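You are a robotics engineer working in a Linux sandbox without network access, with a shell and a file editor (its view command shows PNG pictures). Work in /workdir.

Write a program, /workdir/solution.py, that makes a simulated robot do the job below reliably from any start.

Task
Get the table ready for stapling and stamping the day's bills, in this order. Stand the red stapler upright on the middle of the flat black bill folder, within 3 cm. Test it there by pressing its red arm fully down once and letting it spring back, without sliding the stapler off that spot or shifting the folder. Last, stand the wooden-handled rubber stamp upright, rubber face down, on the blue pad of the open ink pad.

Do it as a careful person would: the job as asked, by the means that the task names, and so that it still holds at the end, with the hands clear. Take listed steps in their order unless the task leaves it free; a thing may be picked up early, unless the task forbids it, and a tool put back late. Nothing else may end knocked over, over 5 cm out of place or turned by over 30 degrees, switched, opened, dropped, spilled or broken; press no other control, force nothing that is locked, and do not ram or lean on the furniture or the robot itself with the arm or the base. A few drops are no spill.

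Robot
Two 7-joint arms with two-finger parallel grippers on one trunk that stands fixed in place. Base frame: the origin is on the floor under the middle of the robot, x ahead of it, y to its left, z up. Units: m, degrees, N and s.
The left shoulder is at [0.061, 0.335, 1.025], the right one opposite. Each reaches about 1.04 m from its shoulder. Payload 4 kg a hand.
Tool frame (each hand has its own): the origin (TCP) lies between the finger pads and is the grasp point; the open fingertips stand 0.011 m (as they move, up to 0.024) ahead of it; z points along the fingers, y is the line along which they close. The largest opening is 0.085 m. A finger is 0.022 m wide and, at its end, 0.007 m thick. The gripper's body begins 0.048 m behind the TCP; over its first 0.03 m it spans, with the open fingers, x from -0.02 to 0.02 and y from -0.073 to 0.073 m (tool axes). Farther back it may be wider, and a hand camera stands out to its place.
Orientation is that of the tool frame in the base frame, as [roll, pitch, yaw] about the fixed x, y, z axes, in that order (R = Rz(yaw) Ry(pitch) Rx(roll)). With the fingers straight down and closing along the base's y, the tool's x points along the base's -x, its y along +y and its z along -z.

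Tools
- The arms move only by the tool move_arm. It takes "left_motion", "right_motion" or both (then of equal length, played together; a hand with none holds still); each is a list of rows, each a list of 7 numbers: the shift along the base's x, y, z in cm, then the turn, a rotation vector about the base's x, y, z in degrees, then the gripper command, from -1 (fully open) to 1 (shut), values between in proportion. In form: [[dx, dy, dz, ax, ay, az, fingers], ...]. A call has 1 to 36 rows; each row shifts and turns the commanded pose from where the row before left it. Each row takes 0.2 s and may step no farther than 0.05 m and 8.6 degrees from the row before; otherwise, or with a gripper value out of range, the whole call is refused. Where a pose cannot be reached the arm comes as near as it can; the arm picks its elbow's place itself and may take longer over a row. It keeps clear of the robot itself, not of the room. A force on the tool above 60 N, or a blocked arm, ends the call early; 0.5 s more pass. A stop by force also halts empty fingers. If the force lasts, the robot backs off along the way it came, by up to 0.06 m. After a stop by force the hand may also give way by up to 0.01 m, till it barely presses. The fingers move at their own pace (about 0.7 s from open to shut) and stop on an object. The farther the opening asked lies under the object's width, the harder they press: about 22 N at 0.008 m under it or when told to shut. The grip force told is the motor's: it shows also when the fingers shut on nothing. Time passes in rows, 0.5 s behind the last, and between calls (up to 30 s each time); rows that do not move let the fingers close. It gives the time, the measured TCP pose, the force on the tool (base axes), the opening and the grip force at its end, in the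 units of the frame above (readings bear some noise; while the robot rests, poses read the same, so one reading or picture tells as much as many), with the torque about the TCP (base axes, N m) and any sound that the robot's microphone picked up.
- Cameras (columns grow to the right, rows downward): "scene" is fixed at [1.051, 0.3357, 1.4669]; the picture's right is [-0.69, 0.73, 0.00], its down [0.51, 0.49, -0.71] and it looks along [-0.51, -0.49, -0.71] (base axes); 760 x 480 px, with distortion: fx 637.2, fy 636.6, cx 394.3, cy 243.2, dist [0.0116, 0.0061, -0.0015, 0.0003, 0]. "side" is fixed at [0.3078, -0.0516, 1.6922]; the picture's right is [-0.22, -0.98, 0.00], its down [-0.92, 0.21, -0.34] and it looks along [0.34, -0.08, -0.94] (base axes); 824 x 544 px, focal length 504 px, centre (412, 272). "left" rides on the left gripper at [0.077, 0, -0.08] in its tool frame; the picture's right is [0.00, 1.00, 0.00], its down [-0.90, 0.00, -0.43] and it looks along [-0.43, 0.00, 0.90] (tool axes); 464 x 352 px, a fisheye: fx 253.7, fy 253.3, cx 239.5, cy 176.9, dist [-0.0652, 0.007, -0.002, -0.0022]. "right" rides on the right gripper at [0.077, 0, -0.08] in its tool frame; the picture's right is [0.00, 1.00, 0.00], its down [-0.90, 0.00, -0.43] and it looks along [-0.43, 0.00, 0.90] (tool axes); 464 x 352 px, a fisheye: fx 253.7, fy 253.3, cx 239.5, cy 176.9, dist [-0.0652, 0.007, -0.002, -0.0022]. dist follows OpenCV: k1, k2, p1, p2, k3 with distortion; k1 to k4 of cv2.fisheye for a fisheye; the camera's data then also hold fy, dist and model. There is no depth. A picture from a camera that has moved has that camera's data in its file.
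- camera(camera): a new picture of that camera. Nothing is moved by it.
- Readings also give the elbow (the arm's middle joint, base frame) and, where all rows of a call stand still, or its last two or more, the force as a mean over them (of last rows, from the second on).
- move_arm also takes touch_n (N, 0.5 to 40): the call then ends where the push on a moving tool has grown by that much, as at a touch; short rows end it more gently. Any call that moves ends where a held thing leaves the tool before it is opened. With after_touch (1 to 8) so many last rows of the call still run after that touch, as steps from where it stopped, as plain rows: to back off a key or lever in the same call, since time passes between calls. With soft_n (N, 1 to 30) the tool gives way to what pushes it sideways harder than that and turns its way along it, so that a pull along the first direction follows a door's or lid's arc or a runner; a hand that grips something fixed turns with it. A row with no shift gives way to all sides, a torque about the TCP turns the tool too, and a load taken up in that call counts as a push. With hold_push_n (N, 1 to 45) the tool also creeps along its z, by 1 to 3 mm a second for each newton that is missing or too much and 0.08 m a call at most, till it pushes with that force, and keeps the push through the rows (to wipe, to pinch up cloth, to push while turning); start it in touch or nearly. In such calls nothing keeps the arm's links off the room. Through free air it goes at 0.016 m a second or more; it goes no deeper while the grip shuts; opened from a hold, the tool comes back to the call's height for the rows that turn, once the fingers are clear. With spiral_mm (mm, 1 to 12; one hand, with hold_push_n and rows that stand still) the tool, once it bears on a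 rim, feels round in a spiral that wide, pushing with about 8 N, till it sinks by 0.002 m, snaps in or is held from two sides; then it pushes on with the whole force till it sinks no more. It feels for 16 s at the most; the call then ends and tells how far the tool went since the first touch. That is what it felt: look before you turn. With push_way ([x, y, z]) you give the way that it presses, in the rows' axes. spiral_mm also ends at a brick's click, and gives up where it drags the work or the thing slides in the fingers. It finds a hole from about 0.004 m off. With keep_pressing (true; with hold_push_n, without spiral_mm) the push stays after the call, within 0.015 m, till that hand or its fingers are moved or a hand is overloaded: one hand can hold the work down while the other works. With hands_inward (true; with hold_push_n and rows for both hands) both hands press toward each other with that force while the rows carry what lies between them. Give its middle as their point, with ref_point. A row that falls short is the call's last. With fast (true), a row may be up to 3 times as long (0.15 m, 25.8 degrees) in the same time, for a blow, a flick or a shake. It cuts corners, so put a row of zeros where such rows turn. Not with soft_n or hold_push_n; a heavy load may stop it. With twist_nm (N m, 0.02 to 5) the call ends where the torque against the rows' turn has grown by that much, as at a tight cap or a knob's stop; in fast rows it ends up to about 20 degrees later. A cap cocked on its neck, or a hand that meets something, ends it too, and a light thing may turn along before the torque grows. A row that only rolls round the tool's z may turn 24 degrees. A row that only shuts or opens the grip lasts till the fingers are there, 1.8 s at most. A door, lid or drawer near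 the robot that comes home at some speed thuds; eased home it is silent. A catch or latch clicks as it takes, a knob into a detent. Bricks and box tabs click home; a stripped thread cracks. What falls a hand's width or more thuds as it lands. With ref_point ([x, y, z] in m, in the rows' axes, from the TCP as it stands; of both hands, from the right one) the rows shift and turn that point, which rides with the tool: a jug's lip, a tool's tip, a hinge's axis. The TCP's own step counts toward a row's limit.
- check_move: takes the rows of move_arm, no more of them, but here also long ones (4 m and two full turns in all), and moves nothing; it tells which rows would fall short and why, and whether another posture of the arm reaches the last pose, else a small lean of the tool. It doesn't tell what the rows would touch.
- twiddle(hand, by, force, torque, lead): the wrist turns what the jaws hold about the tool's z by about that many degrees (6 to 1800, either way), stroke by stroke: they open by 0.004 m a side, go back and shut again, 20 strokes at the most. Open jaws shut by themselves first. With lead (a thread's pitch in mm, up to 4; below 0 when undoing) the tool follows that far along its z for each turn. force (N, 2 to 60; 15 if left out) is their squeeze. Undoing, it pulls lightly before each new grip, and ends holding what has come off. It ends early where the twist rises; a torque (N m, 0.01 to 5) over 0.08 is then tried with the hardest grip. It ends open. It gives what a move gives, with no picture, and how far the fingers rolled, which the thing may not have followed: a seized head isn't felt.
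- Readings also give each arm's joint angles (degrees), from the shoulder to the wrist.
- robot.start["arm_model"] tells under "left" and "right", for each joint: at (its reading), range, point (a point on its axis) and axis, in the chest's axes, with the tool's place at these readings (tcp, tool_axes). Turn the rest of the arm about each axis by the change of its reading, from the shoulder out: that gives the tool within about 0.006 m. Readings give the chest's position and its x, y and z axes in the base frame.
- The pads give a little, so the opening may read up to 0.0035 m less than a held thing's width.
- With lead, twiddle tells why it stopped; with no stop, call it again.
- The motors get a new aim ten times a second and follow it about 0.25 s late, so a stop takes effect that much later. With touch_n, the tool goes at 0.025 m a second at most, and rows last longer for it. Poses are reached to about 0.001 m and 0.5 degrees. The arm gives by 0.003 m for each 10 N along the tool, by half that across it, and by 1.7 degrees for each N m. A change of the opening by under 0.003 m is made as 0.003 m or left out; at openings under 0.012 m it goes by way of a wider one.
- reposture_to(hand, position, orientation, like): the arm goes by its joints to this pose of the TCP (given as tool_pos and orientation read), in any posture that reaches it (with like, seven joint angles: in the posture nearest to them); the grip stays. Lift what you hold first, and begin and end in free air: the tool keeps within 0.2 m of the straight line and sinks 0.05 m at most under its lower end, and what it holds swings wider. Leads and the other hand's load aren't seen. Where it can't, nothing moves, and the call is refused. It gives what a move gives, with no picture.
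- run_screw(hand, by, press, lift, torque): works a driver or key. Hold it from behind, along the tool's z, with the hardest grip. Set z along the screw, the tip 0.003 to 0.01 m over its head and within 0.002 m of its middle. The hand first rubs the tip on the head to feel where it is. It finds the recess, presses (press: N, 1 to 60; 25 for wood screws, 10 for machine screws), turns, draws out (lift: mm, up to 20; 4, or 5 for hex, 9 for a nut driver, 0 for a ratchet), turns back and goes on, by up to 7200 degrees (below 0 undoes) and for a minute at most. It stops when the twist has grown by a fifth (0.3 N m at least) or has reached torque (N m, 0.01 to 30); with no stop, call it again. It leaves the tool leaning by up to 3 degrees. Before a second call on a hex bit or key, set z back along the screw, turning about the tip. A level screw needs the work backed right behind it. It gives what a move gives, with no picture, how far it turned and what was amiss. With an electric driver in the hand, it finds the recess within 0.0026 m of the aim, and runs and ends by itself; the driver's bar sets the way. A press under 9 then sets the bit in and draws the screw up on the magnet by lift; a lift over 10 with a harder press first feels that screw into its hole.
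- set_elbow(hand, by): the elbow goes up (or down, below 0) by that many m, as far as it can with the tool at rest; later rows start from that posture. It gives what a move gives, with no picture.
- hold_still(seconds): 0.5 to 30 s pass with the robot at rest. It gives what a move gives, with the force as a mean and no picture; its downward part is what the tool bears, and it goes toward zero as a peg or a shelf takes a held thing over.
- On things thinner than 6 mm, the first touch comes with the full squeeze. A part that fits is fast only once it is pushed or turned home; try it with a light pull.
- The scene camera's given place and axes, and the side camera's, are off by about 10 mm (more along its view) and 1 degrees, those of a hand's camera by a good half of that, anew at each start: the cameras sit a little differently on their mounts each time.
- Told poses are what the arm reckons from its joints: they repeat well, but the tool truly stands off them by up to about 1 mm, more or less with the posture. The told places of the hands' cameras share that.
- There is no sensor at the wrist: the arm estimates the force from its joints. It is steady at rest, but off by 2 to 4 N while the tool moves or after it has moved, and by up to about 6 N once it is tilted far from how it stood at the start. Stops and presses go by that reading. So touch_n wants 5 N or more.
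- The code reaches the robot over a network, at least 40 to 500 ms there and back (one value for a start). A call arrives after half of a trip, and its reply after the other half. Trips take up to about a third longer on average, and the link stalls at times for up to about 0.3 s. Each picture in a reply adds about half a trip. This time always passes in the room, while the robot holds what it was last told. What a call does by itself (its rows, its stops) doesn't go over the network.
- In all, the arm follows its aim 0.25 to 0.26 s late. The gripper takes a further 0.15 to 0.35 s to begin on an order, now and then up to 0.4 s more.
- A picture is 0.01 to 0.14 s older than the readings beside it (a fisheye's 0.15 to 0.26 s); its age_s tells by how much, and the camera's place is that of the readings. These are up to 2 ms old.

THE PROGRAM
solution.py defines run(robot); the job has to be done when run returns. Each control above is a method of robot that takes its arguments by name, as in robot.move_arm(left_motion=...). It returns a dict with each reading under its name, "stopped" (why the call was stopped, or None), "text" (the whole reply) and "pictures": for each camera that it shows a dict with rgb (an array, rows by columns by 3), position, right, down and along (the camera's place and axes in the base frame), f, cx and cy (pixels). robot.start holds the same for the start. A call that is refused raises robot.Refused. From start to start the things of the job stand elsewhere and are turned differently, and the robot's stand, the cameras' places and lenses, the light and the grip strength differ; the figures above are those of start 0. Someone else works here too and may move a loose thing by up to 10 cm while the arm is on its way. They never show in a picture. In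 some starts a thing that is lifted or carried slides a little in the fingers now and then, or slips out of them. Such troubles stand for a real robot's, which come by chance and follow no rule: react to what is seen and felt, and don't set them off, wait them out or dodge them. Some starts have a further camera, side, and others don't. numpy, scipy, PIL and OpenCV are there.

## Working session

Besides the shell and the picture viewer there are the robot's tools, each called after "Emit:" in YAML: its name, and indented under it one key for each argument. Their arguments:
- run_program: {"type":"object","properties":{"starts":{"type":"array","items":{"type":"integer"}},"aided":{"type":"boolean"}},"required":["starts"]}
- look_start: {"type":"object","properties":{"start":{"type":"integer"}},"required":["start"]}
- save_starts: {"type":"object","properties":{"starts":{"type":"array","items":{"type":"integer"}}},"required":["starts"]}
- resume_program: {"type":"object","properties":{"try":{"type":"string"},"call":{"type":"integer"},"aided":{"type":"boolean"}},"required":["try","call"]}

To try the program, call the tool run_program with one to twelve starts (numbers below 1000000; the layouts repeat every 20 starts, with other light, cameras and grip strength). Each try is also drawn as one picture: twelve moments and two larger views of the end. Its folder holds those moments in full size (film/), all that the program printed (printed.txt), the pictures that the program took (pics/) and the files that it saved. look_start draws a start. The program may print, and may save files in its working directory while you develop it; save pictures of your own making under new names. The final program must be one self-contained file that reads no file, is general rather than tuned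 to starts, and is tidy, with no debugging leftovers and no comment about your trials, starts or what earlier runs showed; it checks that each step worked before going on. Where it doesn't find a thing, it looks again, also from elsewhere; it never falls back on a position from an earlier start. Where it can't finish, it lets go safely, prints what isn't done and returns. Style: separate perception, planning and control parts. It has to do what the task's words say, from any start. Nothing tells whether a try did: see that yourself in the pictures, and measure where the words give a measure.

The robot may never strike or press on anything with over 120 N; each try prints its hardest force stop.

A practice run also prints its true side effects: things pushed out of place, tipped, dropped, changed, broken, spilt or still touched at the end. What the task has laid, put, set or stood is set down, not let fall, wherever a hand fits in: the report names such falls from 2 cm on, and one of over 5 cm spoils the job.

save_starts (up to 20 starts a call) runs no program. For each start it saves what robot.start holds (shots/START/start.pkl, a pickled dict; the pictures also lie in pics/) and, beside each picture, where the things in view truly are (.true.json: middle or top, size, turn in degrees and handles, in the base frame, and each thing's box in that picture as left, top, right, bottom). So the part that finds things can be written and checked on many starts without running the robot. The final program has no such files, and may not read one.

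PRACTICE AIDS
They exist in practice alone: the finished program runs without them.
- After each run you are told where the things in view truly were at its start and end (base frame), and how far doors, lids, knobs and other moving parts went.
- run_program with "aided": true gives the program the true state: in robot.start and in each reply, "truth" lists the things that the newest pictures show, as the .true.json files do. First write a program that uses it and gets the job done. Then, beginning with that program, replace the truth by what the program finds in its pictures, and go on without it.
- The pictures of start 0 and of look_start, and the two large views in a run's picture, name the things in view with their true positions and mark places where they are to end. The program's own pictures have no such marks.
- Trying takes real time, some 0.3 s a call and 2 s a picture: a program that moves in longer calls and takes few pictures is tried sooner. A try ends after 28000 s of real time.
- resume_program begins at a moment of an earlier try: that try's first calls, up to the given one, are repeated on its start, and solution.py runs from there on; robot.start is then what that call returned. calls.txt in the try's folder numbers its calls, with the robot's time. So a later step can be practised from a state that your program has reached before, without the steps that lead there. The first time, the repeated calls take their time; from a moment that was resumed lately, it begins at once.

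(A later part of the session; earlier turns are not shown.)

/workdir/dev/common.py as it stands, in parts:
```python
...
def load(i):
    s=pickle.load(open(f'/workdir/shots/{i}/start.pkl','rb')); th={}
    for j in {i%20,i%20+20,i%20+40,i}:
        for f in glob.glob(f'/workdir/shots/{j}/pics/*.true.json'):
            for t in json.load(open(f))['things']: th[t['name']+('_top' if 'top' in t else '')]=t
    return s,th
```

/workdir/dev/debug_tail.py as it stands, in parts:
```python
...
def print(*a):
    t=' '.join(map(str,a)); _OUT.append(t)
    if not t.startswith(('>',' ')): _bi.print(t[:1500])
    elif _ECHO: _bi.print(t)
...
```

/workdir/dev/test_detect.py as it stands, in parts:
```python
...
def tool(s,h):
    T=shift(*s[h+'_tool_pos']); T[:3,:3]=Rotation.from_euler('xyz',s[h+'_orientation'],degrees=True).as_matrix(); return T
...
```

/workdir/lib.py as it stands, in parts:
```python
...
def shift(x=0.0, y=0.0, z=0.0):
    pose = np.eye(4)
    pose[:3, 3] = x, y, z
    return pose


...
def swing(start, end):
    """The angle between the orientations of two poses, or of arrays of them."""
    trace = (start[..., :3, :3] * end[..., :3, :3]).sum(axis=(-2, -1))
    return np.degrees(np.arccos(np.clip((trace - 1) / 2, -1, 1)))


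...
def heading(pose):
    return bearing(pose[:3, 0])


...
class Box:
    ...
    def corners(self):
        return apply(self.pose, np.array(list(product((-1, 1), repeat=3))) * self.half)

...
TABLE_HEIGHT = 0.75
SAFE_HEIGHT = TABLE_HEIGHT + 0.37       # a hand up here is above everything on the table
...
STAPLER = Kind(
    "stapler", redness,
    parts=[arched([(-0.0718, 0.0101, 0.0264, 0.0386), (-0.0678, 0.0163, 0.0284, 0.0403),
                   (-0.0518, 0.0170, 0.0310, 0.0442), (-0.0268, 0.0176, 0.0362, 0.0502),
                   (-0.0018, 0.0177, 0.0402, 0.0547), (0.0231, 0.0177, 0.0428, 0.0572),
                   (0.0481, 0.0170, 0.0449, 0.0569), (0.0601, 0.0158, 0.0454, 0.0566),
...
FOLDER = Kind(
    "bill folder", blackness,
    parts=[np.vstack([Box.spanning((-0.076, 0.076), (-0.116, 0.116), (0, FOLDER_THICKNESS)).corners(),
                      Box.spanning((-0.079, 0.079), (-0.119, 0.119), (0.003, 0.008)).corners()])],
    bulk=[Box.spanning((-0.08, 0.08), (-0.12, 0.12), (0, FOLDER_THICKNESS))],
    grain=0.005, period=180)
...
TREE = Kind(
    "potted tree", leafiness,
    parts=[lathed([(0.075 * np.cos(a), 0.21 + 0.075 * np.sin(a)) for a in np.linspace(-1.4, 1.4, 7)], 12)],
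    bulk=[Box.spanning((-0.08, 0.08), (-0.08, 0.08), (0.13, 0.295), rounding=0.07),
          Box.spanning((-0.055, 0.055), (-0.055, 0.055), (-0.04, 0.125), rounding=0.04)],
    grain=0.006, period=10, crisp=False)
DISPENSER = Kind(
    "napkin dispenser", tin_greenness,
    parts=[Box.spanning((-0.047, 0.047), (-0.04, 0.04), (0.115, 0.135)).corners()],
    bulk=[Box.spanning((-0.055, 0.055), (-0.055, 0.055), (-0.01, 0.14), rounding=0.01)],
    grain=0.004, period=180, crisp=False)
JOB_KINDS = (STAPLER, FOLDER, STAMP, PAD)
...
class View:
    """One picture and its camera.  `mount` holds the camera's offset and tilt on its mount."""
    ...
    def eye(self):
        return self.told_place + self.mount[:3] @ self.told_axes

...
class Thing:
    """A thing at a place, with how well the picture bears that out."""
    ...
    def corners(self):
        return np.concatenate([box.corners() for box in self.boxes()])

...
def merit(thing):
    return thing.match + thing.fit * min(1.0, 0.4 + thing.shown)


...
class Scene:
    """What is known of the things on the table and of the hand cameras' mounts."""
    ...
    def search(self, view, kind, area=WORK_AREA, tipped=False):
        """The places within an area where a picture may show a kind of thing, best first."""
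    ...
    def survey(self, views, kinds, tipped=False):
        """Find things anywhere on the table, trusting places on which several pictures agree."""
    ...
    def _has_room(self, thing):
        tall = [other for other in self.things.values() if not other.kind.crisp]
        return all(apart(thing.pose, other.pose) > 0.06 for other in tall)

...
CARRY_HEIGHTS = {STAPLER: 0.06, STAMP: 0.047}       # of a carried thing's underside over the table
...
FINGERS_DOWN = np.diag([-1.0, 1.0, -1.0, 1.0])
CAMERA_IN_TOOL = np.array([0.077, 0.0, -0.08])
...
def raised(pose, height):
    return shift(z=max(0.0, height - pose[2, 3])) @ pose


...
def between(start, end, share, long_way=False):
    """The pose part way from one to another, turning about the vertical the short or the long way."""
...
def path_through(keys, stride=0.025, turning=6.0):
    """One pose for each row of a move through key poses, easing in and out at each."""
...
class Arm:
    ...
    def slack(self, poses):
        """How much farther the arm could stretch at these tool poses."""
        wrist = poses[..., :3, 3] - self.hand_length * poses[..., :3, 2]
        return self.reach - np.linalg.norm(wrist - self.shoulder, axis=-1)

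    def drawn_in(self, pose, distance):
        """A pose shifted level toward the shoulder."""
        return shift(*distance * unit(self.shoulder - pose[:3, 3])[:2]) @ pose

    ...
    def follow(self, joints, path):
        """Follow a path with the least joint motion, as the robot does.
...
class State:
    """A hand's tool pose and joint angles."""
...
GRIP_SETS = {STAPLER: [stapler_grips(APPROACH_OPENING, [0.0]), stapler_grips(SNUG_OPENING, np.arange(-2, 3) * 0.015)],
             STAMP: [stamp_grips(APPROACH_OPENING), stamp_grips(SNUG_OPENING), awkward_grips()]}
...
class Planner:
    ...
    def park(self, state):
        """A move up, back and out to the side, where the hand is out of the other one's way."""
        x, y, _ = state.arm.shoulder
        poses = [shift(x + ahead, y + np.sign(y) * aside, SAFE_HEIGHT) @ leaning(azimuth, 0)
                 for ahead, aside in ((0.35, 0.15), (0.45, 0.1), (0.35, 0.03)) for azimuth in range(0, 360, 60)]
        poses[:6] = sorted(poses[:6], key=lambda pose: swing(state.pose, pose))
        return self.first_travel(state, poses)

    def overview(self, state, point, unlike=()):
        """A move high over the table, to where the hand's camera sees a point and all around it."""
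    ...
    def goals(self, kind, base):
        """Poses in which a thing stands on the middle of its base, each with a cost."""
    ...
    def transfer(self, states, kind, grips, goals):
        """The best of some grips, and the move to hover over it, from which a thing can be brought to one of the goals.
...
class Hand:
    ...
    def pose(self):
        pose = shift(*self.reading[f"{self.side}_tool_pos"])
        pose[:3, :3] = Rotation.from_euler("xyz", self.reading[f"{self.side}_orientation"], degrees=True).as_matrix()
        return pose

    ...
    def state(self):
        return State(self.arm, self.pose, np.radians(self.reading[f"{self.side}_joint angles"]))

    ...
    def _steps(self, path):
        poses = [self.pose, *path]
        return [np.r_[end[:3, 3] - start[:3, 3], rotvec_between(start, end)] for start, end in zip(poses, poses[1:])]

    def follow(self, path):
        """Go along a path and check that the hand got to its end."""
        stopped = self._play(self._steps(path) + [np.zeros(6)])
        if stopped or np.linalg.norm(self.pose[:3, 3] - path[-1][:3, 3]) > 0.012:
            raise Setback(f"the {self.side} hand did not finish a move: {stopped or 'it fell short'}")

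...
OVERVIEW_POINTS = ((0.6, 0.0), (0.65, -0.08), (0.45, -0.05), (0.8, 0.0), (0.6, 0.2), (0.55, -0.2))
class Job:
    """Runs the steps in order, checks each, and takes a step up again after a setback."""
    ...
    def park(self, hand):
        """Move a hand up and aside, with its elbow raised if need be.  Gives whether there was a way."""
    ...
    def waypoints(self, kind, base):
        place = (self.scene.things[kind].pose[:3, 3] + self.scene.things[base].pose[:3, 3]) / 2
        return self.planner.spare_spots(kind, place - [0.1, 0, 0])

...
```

View /workdir/my/m161.png

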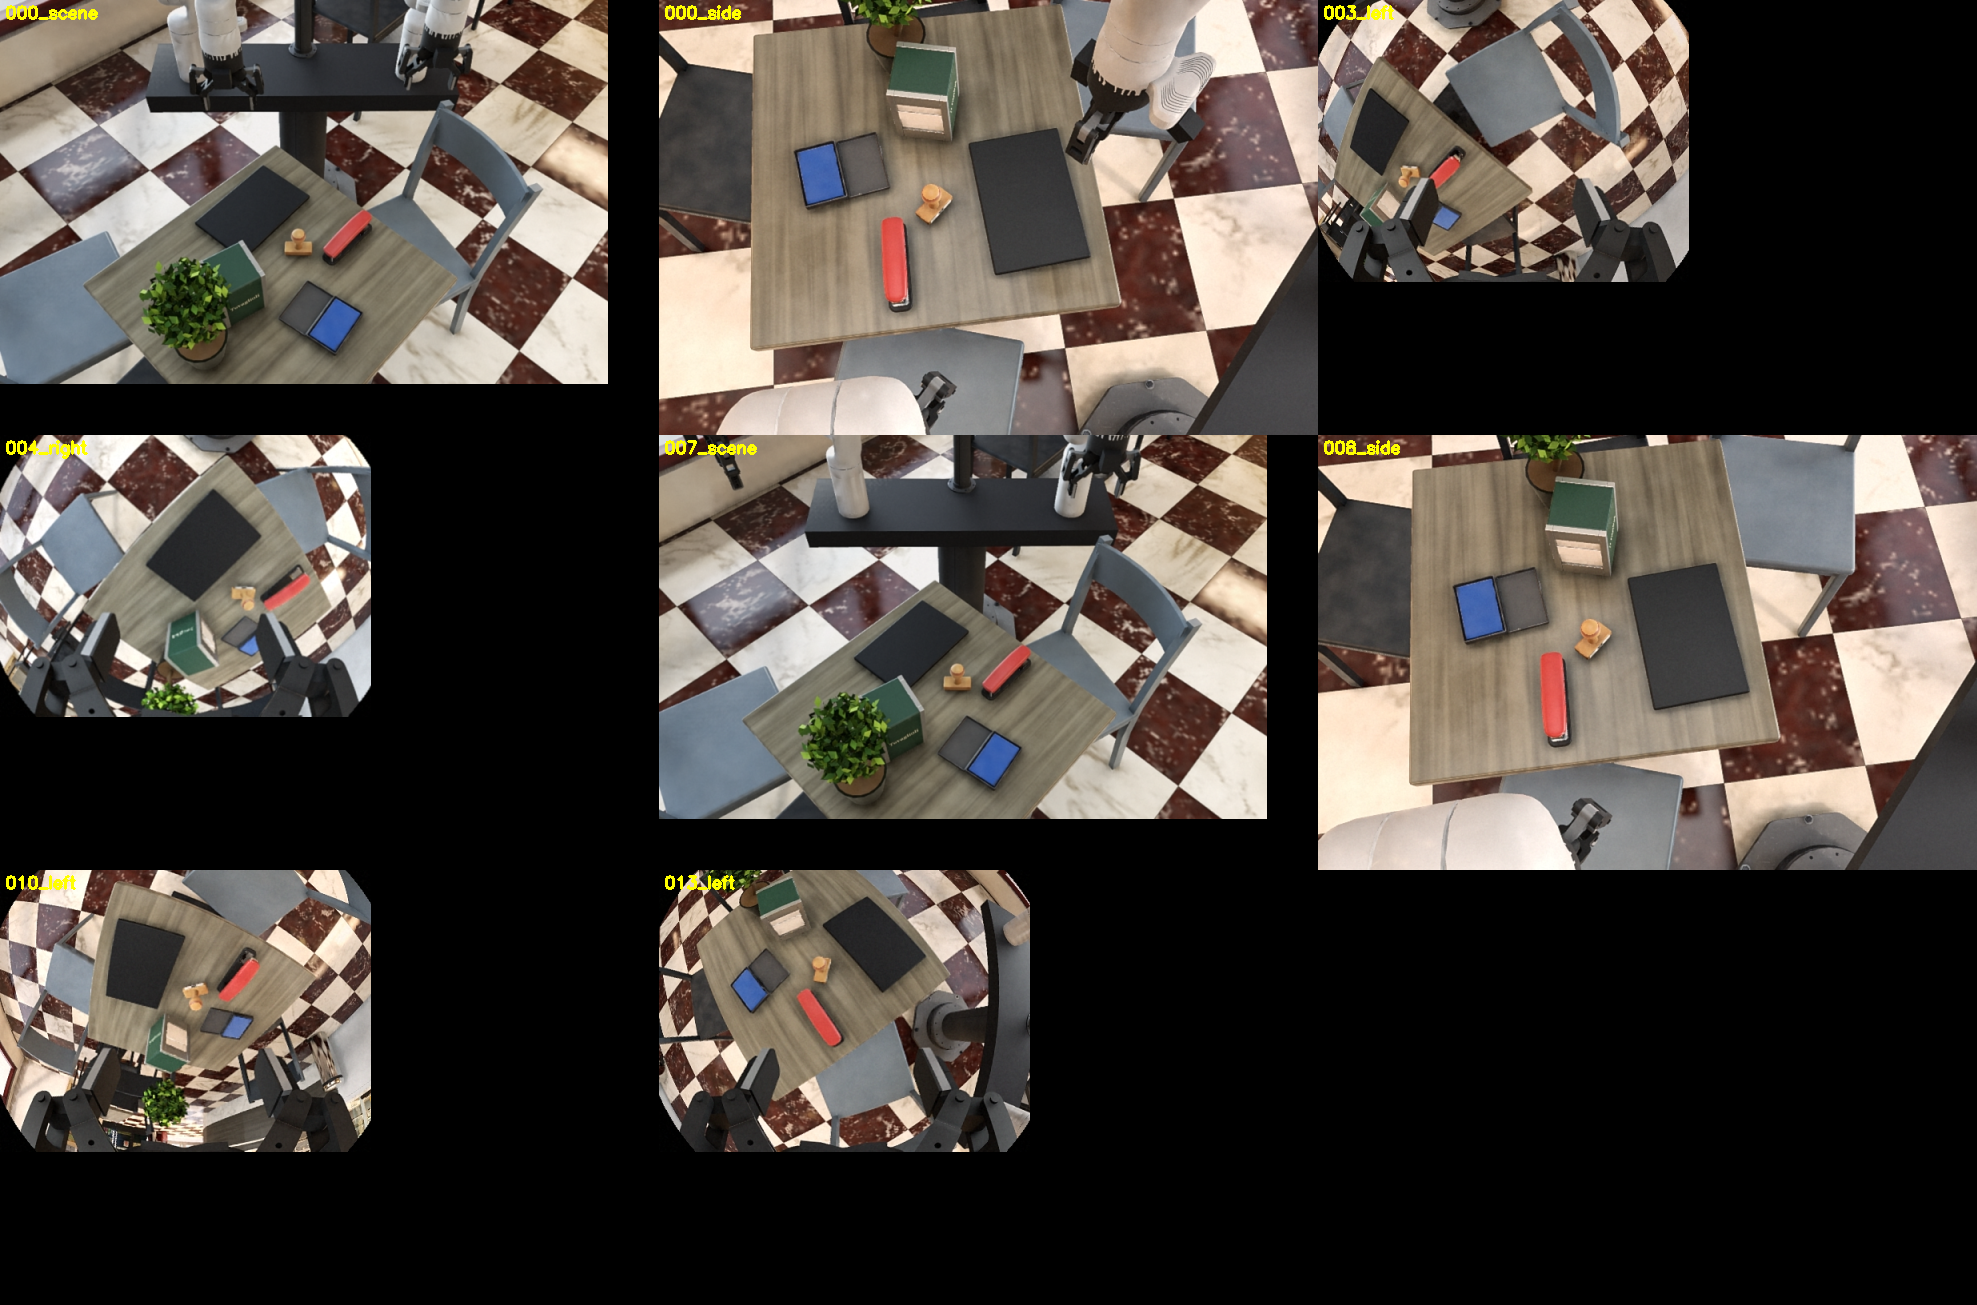

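Emit:
save_starts:
  starts: [161]

```text
shots/161: start.pkl, pics/000_scene.true.json, pics/000_right.true.json, pics/000_left.true.json, pics/000_side.true.json
```

```bash
cd /workdir && export OMP_NUM_THREADS=1 OPENBLAS_NUM_THREADS=1 && cat > dev/replay_survey.py <<'E'
from runs import *
import json
CAM=np.eye(4); CAM[:3,:3]=Rotation.from_matrix(np.array([[0,1,0],[-.9,0,-.43],[-.43,0,.9]]).T).as_matrix(); CAM[:3,3]=CAMERA_IN_TOOL
def view_of(f,S):
    p=json.load(open(f[:-4]+'.json')); p['rgb']=cv2.imread(f)[...,::-1].copy(); c=f[:-4].split('_')[-1]
    if c in('left','right'):
        T=shift(*p['position']); T[:3,:3]=Rotation.from_matrix(np.array([p['right'],p['down'],p['along']]).T).as_matrix()
        v=View(p,S.mounts[c],T@np.linalg.inv(CAM),.085)
    else: v=View(p)
    v.raw=p['rgb']; return v
def survey_views(name,S):
    fs=sorted(f for f in glob.glob(f'/workdir/runs/{name}/pics/*.png') if not os.path.basename(f).startswith('000'))
    n=5+any('side' in f for f in fs)
    return [view_of(f,S) for f in fs[:n]]
if __name__=='__main__':
    S=Scene(); V=survey_views(sys.argv[1],S)
    for k in (TREE,DISPENSER)+JOB_KINDS:
        for i,v in enumerate(V):
            print(k.name,i,[(np.round(t.pose[:2,3],3).tolist(),round(heading(t.pose)),round(merit(t),2)) for t in S.search(v,k) if S._has_room(t)][:3])
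        S.survey(V,[k]); t=S.things.get(k); print('=>',k.name,t and (np.round(t.pose[:3,3],3),round(heading(t.pose))))
E
cd dev && python replay_survey.py 027_start161
```

```text
potted tree 0 []
potted tree 1 []
potted tree 2 [([0.93, -0.23], 0, 0.77)]
potted tree 3 [([0.942, -0.212], 0, 0.18)]
potted tree 4 []
potted tree 5 [([0.954, -0.218], 0, 0.2)]
=> potted tree (array([ 0.93, -0.23,  0.75]), 0)
napkin dispenser 0 []
napkin dispenser 1 [([0.81, -0.166], 30, 0.68)]
napkin dispenser 2 [([0.822, -0.17], 30, 0.65)]
napkin dispenser 3 [([0.83, -0.15], 40, 0.72)]
napkin dispenser 4 [([0.814, -0.158], 40, 0.63)]
napkin dispenser 5 [([0.826, -0.15], 30, 0.7)]
=> napkin dispenser (array([ 0.821, -0.158,  0.75 ]), 40)
stapler 0 [([0.687, 0.088], 135, np.float64(1.26)), ([0.697, 0.078], -47, np.float64(1.12))]
stapler 1 [([0.682, 0.082], -58, np.float64(1.65)), ([0.682, 0.082], -58, np.float64(1.65)), ([0.682, 0.082], 135, np.float64(1.63))]
stapler 2 [([0.683, 0.075], 134, np.float64(1.71)), ([0.683, 0.075], 134, np.float64(1.71)), ([0.689, 0.07], -40, np.float64(1.71))]
stapler 3 [([0.691, 0.099], 135, np.float64(1.73)), ([0.691, 0.099], 135, np.float64(1.73)), ([0.696, 0.093], -47, np.float64(1.58))]
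stapler 4 [([0.683, 0.09], 135, np.float64(1.76)), ([0.683, 0.09], 135, np.float64(1.76)), ([0.678, 0.095], -54, np.float64(1.51))]
stapler 5 [([0.688, 0.093], 135, np.float64(1.8)), ([0.688, 0.093], 135, np.float64(1.8)), ([0.69, 0.091], -46, np.float64(1.69))]
=> stapler (array([0.686, 0.088, 0.75 ]), 135)
bill folder 0 [([0.589, -0.134], 49, np.float64(1.71))]
bill folder 1 [([0.585, -0.137], 49, np.float64(1.68))]
bill folder 2 [([0.583, -0.147], 48, np.float64(1.65))]
bill folder 3 [([0.594, -0.122], 49, np.float64(1.74))]
bill folder 4 [([0.588, -0.133], 49, np.float64(1.75))]
bill folder 5 [([0.594, -0.13], 49, np.float64(1.67))]
=> bill folder (array([ 0.589, -0.134,  0.75 ]), 49)
stamp 0 [([0.701, -0.022], 113, np.float64(1.0)), ([0.581, 0.611], 5, np.float64(0.9)), ([0.667, 0.446], -170, np.float64(0.88))]
stamp 1 [([0.699, -0.03], 91, np.float64(1.29))]
stamp 2 [([0.702, -0.038], 86, np.float64(1.46))]
stamp 3 [([0.709, -0.016], 88, np.float64(1.73))]
stamp 4 [([0.701, -0.023], 87, np.float64(1.35)), ([0.701, -0.023], 87, np.float64(1.35))]
stamp 5 [([0.709, -0.021], 90, np.float64(1.49))]
=> stamp (array([ 0.705, -0.024,  0.75 ]), 88)
ink pad 0 [([0.891, 0.052], 144, np.float64(1.08))]
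ink pad 1 [([0.882, 0.038], 145, np.float64(1.15))]
ink pad 2 [([0.889, 0.033], 143, np.float64(1.83))]
ink pad 3 [([0.896, 0.059], 144, np.float64(1.83))]
ink pad 4 [([0.887, 0.049], 143, np.float64(1.67))]
ink pad 5 [([0.895, 0.054], 144, np.float64(1.85))]
=> ink pad (array([0.891, 0.048, 0.75 ]), 144)
```

```bash
cd /workdir/dev && export OMP_NUM_THREADS=1 OPENBLAS_NUM_THREADS=1 && cat > replay161.py <<'E'
from replay_survey import *
import time,lib,collections
class Fake:
    def __init__(s,st): s.start=st
def setup(run='027_start161',start=161):
    j=Job(Fake(pickle.load(open(f'/workdir/shots/{start}/start.pkl','rb')))); P=j.planner; S=j.scene
    st=[]
    for h in j.hands:
        top=raised(h.pose,SAFE_HEIGHT); path=path_through([h.pose,h.arm.drawn_in(top,1.5*max(0,.03-h.arm.slack(top)))])
        st.append(State(h.arm,path[-1],h.arm.follow(h.state.joints,path)[0]))
    st[1]=P.park(st[1]).end; hd=[]
    for x,y in OVERVIEW_POINTS[:2]:
        st[0]=P.overview(st[0],np.array([x,y,.75]),hd[-1:]).end; hd.append(heading(st[0].pose))
    V=survey_views(run,S); S.survey(V,(TREE,DISPENSER)+JOB_KINDS)
    return j,P,S,st,V
if __name__=='__main__':
    j,P,S,st,V=setup(); print(np.round(st[0].pose[:3,3],3),np.round(V[-1].tool[:3,3],3),swing(st[0].pose,V[-1].tool),np.degrees(st[0].joints).round())
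    C=collections.Counter()
    for n in('travel','straight','lift','delivery','carry'):
        def wrapf(f,n=n):
            def g(*a,**k):
                r=f(*a,**k); C[n,bool(r)]+=1; return r
            return g
        setattr(P,n,wrapf(getattr(P,n)))
    for grips in GRIP_SETS[STAPLER]:
        t=time.time(); g,ap=P.transfer(st,STAPLER,grips,P.goals(STAPLER,FOLDER)); print(g and g.cost,round(time.time()-t,1),dict(C)); C.clear()
    print([len(x) for x in j.waypoints(STAPLER,FOLDER)])
E
python replay161.py
```

```text
[0.613 0.13  1.12 ] [0.613 0.13  1.12 ] 0.3508624662520586 [156. -39. 121.  61.   8.  78.  56.]
None 9.6 {('travel', False): 23, ('travel', True): 17, ('straight', False): 5, ('straight', True): 12, ('lift', True): 12, ('carry', False): 134, ('delivery', False): 12}
None 10.4 {('travel', False): 24, ('travel', True): 16, ('straight', False): 6, ('straight', True): 10, ('lift', True): 10, ('carry', False): 111, ('delivery', False): 10}
[0]
```

```bash
cd /workdir/dev && export OMP_NUM_THREADS=1 OPENBLAS_NUM_THREADS=1 && cat > r161b.py <<'E'
from replay161 import *
j,P,S,st,V=setup(); np.set_printoptions(precision=3,suppress=True,linewidth=170)
print('limits',np.degrees(st[0].arm.limits).T.round()); print([np.degrees(s.joints).round() for s in st], [np.round(h.start if 0 else h.reading[h.side+'_joint angles']) for h in j.hands])
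tr=P.travel
def travel(state,end,*a,**k):
    r=tr(state,end,*a,**k); print('travel',state.arm.side,'head %.0f'%heading(end),'z',end[:3,2],r and np.degrees(r.end.joints).round()); return r
P.travel=travel
ca=P.carry; why=collections.Counter()
def carry(state,kind,held,goal):
    underside = Thing(kind, goal).corners()[:, 2].min()
    end = shift(z=TABLE_HEIGHT + CARRY_HEIGHTS[kind] - underside) @ goal @ np.linalg.inv(held)
    turns = ([state.pose, between(state.pose, end, 0.5, long_way), end] for long_way in (False, True))
    k=[bool(state.arm.follow(state.joints, path_through(keys))) for keys in turns]
    r=ca(state,kind,held,goal); why[tuple(k),bool(r)]+=1; return r
P.carry=carry
P.transfer(st,STAPLER,GRIP_SETS[STAPLER][0],P.goals(STAPLER,FOLDER)); print(why)
P.travel=tr
for s in st:
    t=time.time(); g,ap=P.transfer([s],STAPLER,GRIP_SETS[STAPLER][0],P.goals(STAPLER,FOLDER)); print(s.arm.side,g and g.cost,time.time()-t)
E
python r161b.py
```

```text
limits [[-170. -121. -170.    7. -170. -112. -170.]
 [ 170.  121.  170.  140.  170.  112.  170.]]
[array([156., -39., 121.,  61.,   8.,  78.,  56.]), array([-40.,  10., -20.,  82.,   4.,  88., 140.])] [array([138., -38.,  93.,  89.,  38.,  89., 135.]), array([ -2.,  30., -38.,  75.,  18.,  81., 145.])]
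travel left head -45 z [ 0.123 -0.122 -0.985] None
travel left head -45 z [ 0.243 -0.241 -0.94 ] None
travel left head 135 z [ 0.123 -0.122 -0.985] None
travel left head -45 z [ 0.355 -0.352 -0.866] [169. -43. 147.  95.  13.  23.  24.]
travel left head 135 z [ 0.243 -0.241 -0.94 ] [161. -63. 106.  81.  65.  61. 168.]
travel left head -45 z [ 0.456 -0.453 -0.766] [160. -45. 141. 106.   6.   4.  37.]
travel left head 135 z [ 0.355 -0.352 -0.866] [152. -62. 106.  95.  73.  44. 160.]
travel left head -44 z [ 0.063 -0.183 -0.981] None
travel left head -46 z [ 0.184 -0.061 -0.981] None
travel left head 135 z [ 0.456 -0.453 -0.766] [147. -59. 114. 107.  88.  24. 146.]
travel left head -43 z [ 0.185 -0.299 -0.936] None
travel left head -47 z [ 0.3   -0.183 -0.936] None
travel left head 136 z [ 0.063 -0.183 -0.981] None
travel left head -55 z [ 0.1   -0.142 -0.985] None
travel left head 134 z [ 0.184 -0.061 -0.981] None
travel left head -42 z [ 0.302 -0.406 -0.863] [164. -46. 142.  91.  10.  27.  28.]
travel left head -48 z [ 0.408 -0.299 -0.863] None
travel left head -35 z [ 0.143 -0.099 -0.985] None
travel left head -55 z [ 0.197 -0.279 -0.94 ] None
travel left head 137 z [ 0.185 -0.299 -0.936] None
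travel left head 133 z [ 0.3   -0.183 -0.936] [163. -61. 108.  85.  69.  59. 162.]
travel left head -41 z [ 0.409 -0.5   -0.763] [155. -48. 136. 103.   4.  10.  39.]
travel left head -49 z [ 0.503 -0.405 -0.763] [166. -42. 147. 109.   7.  -1.  35.]
travel left head -55 z [ 0.288 -0.408 -0.866] [163. -47. 140.  90.  14.  29.  36.]
travel left head 138 z [ 0.302 -0.406 -0.863] [150. -66. 103.  91.  67.  47. 166.]
travel left head 125 z [ 0.1   -0.142 -0.985] None
travel left head -35 z [ 0.281 -0.195 -0.94 ] None
travel left head 145 z [ 0.143 -0.099 -0.985] None
travel left head 132 z [ 0.408 -0.299 -0.863] [155. -59. 110.  98.  79.  43. 153.]
travel left head -55 z [ 0.371 -0.525 -0.766] [153. -50. 133. 100.   8.  15.  48.]
travel left head 125 z [ 0.197 -0.279 -0.94 ] None
travel left head 139 z [ 0.409 -0.5   -0.763] [144. -64. 108. 103.  78.  28. 157.]
travel left head -35 z [ 0.411 -0.285 -0.866] None
travel left head -43 z [ 0.003 -0.244 -0.97 ] None
travel left head -47 z [ 0.244 -0.001 -0.97 ] None
travel left head 145 z [ 0.281 -0.195 -0.94 ] [163. -60. 110.  83.  66.  58. 154.]
travel left head 131 z [ 0.503 -0.405 -0.763] [151. -55. 118. 110. 100.  24. 132.]
travel left head 125 z [ 0.288 -0.408 -0.866] None
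travel left head -41 z [ 0.128 -0.357 -0.925] [169. -52. 142.  72.  13.  51.  24.]
travel left head -35 z [ 0.528 -0.367 -0.766] None
Counter({((False, False), False): 134})
left None 11.47664737701416
right 1.3199999999999998 34.134472370147705
```

```bash
cd /workdir && ls shots | sort -n | tr '\n' ' '; python - <<'E'
import pickle,glob,numpy as np,os
rows={}
for f in glob.glob('shots/*/start.pkl'):
    s=pickle.load(open(f,'rb')); rows[int(f.split('/')[1])]=(s['left_joint angles'],s['right_joint angles'],s['left_tool_pos'],s['right_tool_pos'])
for f in glob.glob('runs/*/log.pkl'):
    n=int(f.split('start')[1].split('/')[0])
    if n in rows: continue
    try: s=pickle.load(open(f,'rb'))[0][2]
    except Exception: continue
    if s['t']==0: rows[n]=(s['left_joint angles'],s['right_joint angles'],s['left_tool_pos'],s['right_tool_pos'])
print(len(rows))
for n in sorted(rows,key=lambda n:(n%20,n)):
    l,r,p,q=rows[n]
    if n%20 in(1,6) or max(abs(l[0]),abs(r[0]))>70: print(n,np.round(l).astype(int),np.round(r).astype(int),np.round(p,2),np.round(q,2))
E
grep -rn "reposture" --include=*.py . | grep -v "^./runs" | head; grep -l reposture runs/*/calls.txt | head
```

```text
0 1 2 3 4 5 6 7 8 9 10 11 12 13 14 15 16 17 18 19 20 21 22 23 24 25 26 27 28 29 30 31 32 33 34 35 36 37 38 39 40 41 42 43 44 45 46 47 48 49 50 51 52 53 54 55 56 57 58 59 161 81
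1 [-13  22 -36  84  13  78 156] [-15  28 -50  79  21  82 146] [0.49 0.24 1.04] [ 0.5  -0.21  1.05]
21 [-26  13 -54  90  10  83 151] [ -4  31 -42  74  21  82 143] [0.4  0.22 1.09] [ 0.52 -0.16  1.04]
41 [-13  19 -50  86  14  82 142] [  1  14 -28  87   6  80 151] [0.43 0.17 1.07] [ 0.42 -0.18  1.07]
61 [-19  25 -44  91  18  72 152] [-23  31 -58  86  26  77 143] [0.48 0.25 1.  ] [ 0.49 -0.23  1.01]
161 [138 -38  93  89  38  89 135] [ -2  30 -38  75  18  81 145] [0.48 0.26 1.05] [ 0.52 -0.16  1.04]
6 [-17  24 -44  82  17  80 152] [-14  19 -52  87  15  82 141] [0.49 0.24 1.05] [ 0.43 -0.17  1.07]
26 [-22  25 -51  82  19  82 151] [-24  35 -65  86  32  80 137] [0.49 0.24 1.06] [ 0.5  -0.22  1.01]
46 [  2  17 -33  80   9  86 146] [ -4  18 -40  83  11  84 144] [0.44 0.15 1.09] [ 0.43 -0.16  1.08]
66 [-18  28 -48  87  21  75 147] [-18  32 -58  78  27  85 141] [0.49 0.23 1.01] [ 0.5  -0.2   1.05]
69 [  9  34 -30  72  16  78 142] [122 -36  80  89  36  96 140] [0.53 0.11 1.  ] [ 0.43 -0.33  1.1 ]
15 [140 -44  84  85  44  98 128] [-24  34 -64  85  31  80 139] [0.48 0.26 1.07] [ 0.5  -0.22  1.02]
```

```bash
cd /workdir && cp solution.py my/solution_v027.py && cp -r src my/src_v027 && cat lib.py > solution.py && cat >> solution.py <<'E'


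def run(robot):
    job = Job(robot)
    for hand in job.hands:
        top = raised(hand.pose, SAFE_HEIGHT)
        hand.follow(path_through([hand.pose, top]))
    for hand in job.hands:
        print(hand.side, np.degrees(hand.state.joints).round(), hand.reading[hand.side + "_elbow"])
        if abs(np.degrees(hand.state.joints[0])) < 90:
            continue
        other = [h for h in job.hands if h is not hand][0]
        job.park(other)
        x, y, _ = hand.arm.shoulder
        for pos in ([float(v) for v in hand.pose[:3, 3]], [x + 0.35, y + np.sign(y) * 0.15, SAFE_HEIGHT + 0.1], [x + 0.3, y, 1.4], [x+0.1, y + np.sign(y) * 0.4, 1.3]):
            for like in ([-15, 20, -40, 85, 15, 80, 150], [0, 20, 0, 85, 0, 80, 0]):
                try:
                    r = robot.reposture_to(hand=hand.side, position=[float(v) for v in pos], orientation=[180.0, 0.0, 180.0], like=like)
                    hand.reading = r
                    print(pos, like, "->", r["t"], r[hand.side + "_joint angles"], r[hand.side + "_elbow"], r["stopped"])
                    print(r["text"][:300])
                except robot.Refused as e:
                    print(pos, like, "refused", e)
            if abs(np.degrees(hand.state.joints[0])) < 90:
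                break
        # does the robot's own solver get past the joint's limit?
        for goal in ((0.6, -0.13 * np.sign(y), 0.95), (0.35, -0.1 * np.sign(y), 0.95)):
            end = shift(*goal) @ FINGERS_DOWN
            rows = [[*map(float, 100 * s[:3]), *map(float, np.degrees(s[3:])), -1.0] for s in hand._steps(path_through([hand.pose, end], 0.04, 8))]
            print("model", bool(hand.arm.follow(hand.state.joints, path_through([hand.pose, end]))), robot.check_move(**{hand.side + "_motion": rows})["text"][:400])
E
```

```text
(no output)
```

Emit:
run_program:
  starts: [161,69,15]
  aided: true

```text
start 161: the program ran to its end; ended at 19 s after 7 calls; force stops 0; side effects: none; picture: runs/029_start161/film.png
truly, at the start (base frame, m): stapler middle [0.684, 0.093, 0.766], turned -45.0 degrees; bill folder middle [0.589, -0.129, 0.756], turned -131.0 degrees; stapler arm middle [0.685, 0.092, 0.791], turned to -0.0 degrees (shut 0.0, open 9.0); rubber stamp middle [0.704, -0.022, 0.789], turned -92.0 degrees; ink pad top [0.892, 0.053, 0.764], turned 144.0 degrees; napkin dispenser middle [0.826, -0.154, 0.817], turned -149.0 degrees
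truly, at the end (base frame, m): stapler middle [0.684, 0.093, 0.766], turned -45.0 degrees; bill folder middle [0.589, -0.129, 0.756], turned -131.0 degrees; stapler arm middle [0.685, 0.092, 0.791], turned to -0.0 degrees (shut 0.0, open 9.0); rubber stamp middle [0.704, -0.022, 0.789], turned -92.0 degrees; ink pad top [0.892, 0.053, 0.764], turned 144.0 degrees
truly, parts that move: stapler arm turns from 0 (shut) to 9 (open) degrees: -0 at the start, -0 to -0 on the way, -0 at the end
left [140. -35.  91.  78.  36. 100. 138.] [0.248, 0.4729, 1.3728]
[0.4748, 0.263, 1.1205] [-15, 20, -40, 85, 15, 80, 150] -> 14.8 [-18.6, 18.6, -40.8, 75.0, 12.3, 90.5, 159.5] [0.181, 0.378, 1.425] None
t: 14.8
left_tool_pos: [0.4743, 0.2629, 1.1205]
left_orientation: [179.8, 0.2, -180.0]
left_contact_force: [0.5, -2.6, -2.1]
left_torque: [0.31, 0.07, -0.01]
left_width: 0.0851
left_grasp_force: 0.1
left_joint angles: [-18.6, 18.6, -40.8, 75.0, 12.3, 90.5, 159.5]
left_elbow: [0.181, 0.378, 1.425]
ri
[0.4748, 0.263, 1.1205] [0, 20, 0, 85, 0, 80, 0] -> 18.3 [-33.8, 43.3, -97.7, 74.1, 45.1, 106.7, 129.4] [0.2891, 0.498, 1.336] None
t: 18.3
left_tool_pos: [0.4748, 0.2634, 1.1207]
left_orientation: [180.0, -0.1, -180.0]
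left_contact_force: [0.1, -0.3, -1.2]
left_torque: [-0.17, 0.03, -0.26]
left_width: 0.0851
left_grasp_force: 0.1
left_joint angles: [-33.8, 43.3, -97.7, 74.1, 45.1, 106.7, 129.4]
left_elbow: [0.2891, 0.498, 1.336
model False left hand would fall short: row 13 (row 13: joint 4 at its end (1 is at the shoulder); short by 0.016 m and 0.0 degrees; no clear posture reaches the last pose from here; it does with the tool turned by [-11.0, -11.0, 0.0] degrees about the base axes)
model True every row is in reach
right [-40.  10. -20.  82.   3.  88. 141.] [0.113, -0.3819, 1.4389]

start 69: the program ran to its end; ended at 19 s after 7 calls; force stops 0; side effects: none; picture: runs/029_start69/film.png
truly, at the start (base frame, m): stapler middle [0.55, -0.063, 0.766], turned -90.0 degrees; bill folder middle [0.306, -0.223, 0.756], turned 173.0 degrees; stapler arm middle [0.55, -0.065, 0.791], turned to -0.0 degrees (shut 0.0, open 9.0); rubber stamp middle [0.549, -0.189, 0.789], turned 71.0 degrees; ink pad top [0.747, -0.187, 0.764], turned 73.0 degrees; small potted tree middle [0.515, -0.458, 0.892], turned 180.0 degrees; napkin dispenser middle [0.475, -0.338, 0.817], turned 166.0 degrees; ink pad middle [0.712, -0.176, 0.758], turned 73.0 degrees
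truly, at the end (base frame, m): stapler middle [0.55, -0.063, 0.766], turned -90.0 degrees; bill folder middle [0.306, -0.223, 0.756], turned 173.0 degrees; stapler arm middle [0.55, -0.065, 0.791], turned to -0.0 degrees (shut 0.0, open 9.0); rubber stamp middle [0.549, -0.189, 0.789], turned 71.0 degrees; ink pad top [0.747, -0.187, 0.764], turned 73.0 degrees; small potted tree middle [0.515, -0.458, 0.892], turned 180.0 degrees; napkin dispenser middle [0.475, -0.338, 0.817], turned 166.0 degrees
truly, parts that move: stapler arm turns from 0 (shut) to 9 (open) degrees: -0 at the start, -0 to -0 on the way, -0 at the end
left [ 12.  33. -30.  52.  16.  98. 145.] [0.282, 0.2911, 1.3801]
right [123. -35.  80.  86.  35. 100. 141.] [0.1971, -0.524, 1.3732]
[0.4351, -0.3261, 1.1198] [-15, 20, -40, 85, 15, 80, 150] -> 14.8 [-32.6, 11.9, -41.9, 82.7, 8.1, 88.5, 171.1] [0.1259, -0.3799, 1.4371] None
t: 14.8
left_tool_pos: [0.411, 0.4853, 1.12]
left_orientation: [-179.8, 0.1, -120.3]
left_contact_force: [0.2, -1.1, -0.8]
left_torque: [0.31, 0.08, 0.03]
left_width: 0.0852
left_grasp_force: 0.1
left_joint angles: [-32.8, 9.8, -10.7, 82.2, 1.7, 87.9, 142.5]
left_elbow: [0.116, 0.3729, 1.44]
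right_t
[0.4351, -0.3261, 1.1198] [0, 20, 0, 85, 0, 80, 0] -> 18.4 [-49.0, 42.5, -105.0, 82.1, 42.5, 105.9, 133.0] [0.2331, -0.55, 1.339] None
t: 18.4
left_tool_pos: [0.411, 0.4853, 1.12]
left_orientation: [-179.8, 0.1, -120.3]
left_contact_force: [0.1, -0.3, 0.0]
left_torque: [0.1, -0.04, 0.04]
left_width: 0.0852
left_grasp_force: 0.1
left_joint angles: [-32.8, 9.8, -10.7, 82.2, 1.7, 87.9, 142.5]
left_elbow: [0.116, 0.3729, 1.44]
right_to
model False right hand would fall short: row 14 (row 14: joint 4 at its end (1 is at the shoulder); short by 0.016 m and 0.0 degrees; no clear posture reaches the last pose from here; it does with the tool turned by [11.0, -11.0, 0.0] degrees about the base axes)
model True every row is in reach

start 15: the program ran to its end; ended at 20 s after 7 calls; force stops 0; side effects: none; picture: runs/029_start15/film.png
truly, at the start (base frame, m): stapler middle [0.6, 0.067, 0.766], turned -90.0 degrees; bill folder middle [0.375, -0.023, 0.756], turned -176.0 degrees; stapler arm middle [0.6, 0.065, 0.791], turned to -0.0 degrees (shut 0.0, open 9.0); rubber stamp middle [0.824, -0.026, 0.789], turned -90.0 degrees; ink pad top [0.72, -0.087, 0.764], turned 180.0 degrees; small potted tree middle [0.565, -0.328, 0.892], turned 180.0 degrees; napkin dispenser middle [0.525, -0.208, 0.817], turned 166.0 degrees; ink pad middle [0.72, -0.123, 0.758], turned 180.0 degrees
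truly, at the end (base frame, m): stapler middle [0.6, 0.067, 0.766], turned -90.0 degrees; bill folder middle [0.375, -0.023, 0.756], turned -176.0 degrees; stapler arm middle [0.6, 0.065, 0.791], turned to -0.0 degrees (shut 0.0, open 9.0); rubber stamp middle [0.824, -0.026, 0.789], turned -90.0 degrees; ink pad top [0.72, -0.087, 0.764], turned 180.0 degrees; small potted tree middle [0.565, -0.328, 0.892], turned 180.0 degrees; napkin dispenser middle [0.525, -0.208, 0.817], turned 166.0 degrees
truly, parts that move: stapler arm turns from 0 (shut) to 9 (open) degrees: -0 at the start, -0 to -0 on the way, -0 at the end
left [142. -41.  82.  77.  43. 105. 131.] [0.283, 0.489, 1.345]
[0.4786, 0.2583, 1.1203] [-15, 20, -40, 85, 15, 80, 150] -> 15.4 [-17.7, 19.6, -40.9, 73.9, 12.6, 91.1, 158.7] [0.1879, 0.378, 1.4231] None
t: 15.4
left_tool_pos: [0.4787, 0.258, 1.1203]
left_orientation: [180.0, -0.1, 180.0]
left_contact_force: [0.8, 0.9, 0.4]
left_torque: [-0.14, -0.08, -0.01]
left_width: 0.0853
left_grasp_force: 0.1
left_joint angles: [-17.7, 19.6, -40.9, 73.9, 12.6, 91.1, 158.7]
left_elbow: [0.1879, 0.378, 1.4231]
r
[0.4786, 0.2583, 1.1203] [0, 20, 0, 85, 0, 80, 0] -> 18.9 [-32.6, 43.3, -96.7, 73.4, 45.1, 106.7, 129.6] [0.2919, 0.493, 1.3349] None
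t: 18.9
left_tool_pos: [0.4785, 0.2586, 1.1197]
left_orientation: [-180.0, -0.2, 179.8]
left_contact_force: [1.0, 0.4, -0.4]
left_torque: [-0.2, 0.06, -0.28]
left_width: 0.0853
left_grasp_force: 0.0
left_joint angles: [-32.6, 43.3, -96.7, 73.4, 45.1, 106.7, 129.6]
left_elbow: [0.2919, 0.493, 1.3349]
model False left hand would fall short: row 13 (row 13: joint 4 at its end (1 is at the shoulder); short by 0.016 m and 0.0 degrees; no clear posture reaches the last pose from here; it does with the tool turned by [-11.0, -11.0, 0.0] degrees about the base axes)
model True every row is in reach
right [-65.  16. -55.  82.  12.  89. 131.] [0.0981, -0.4309, 1.431]
```

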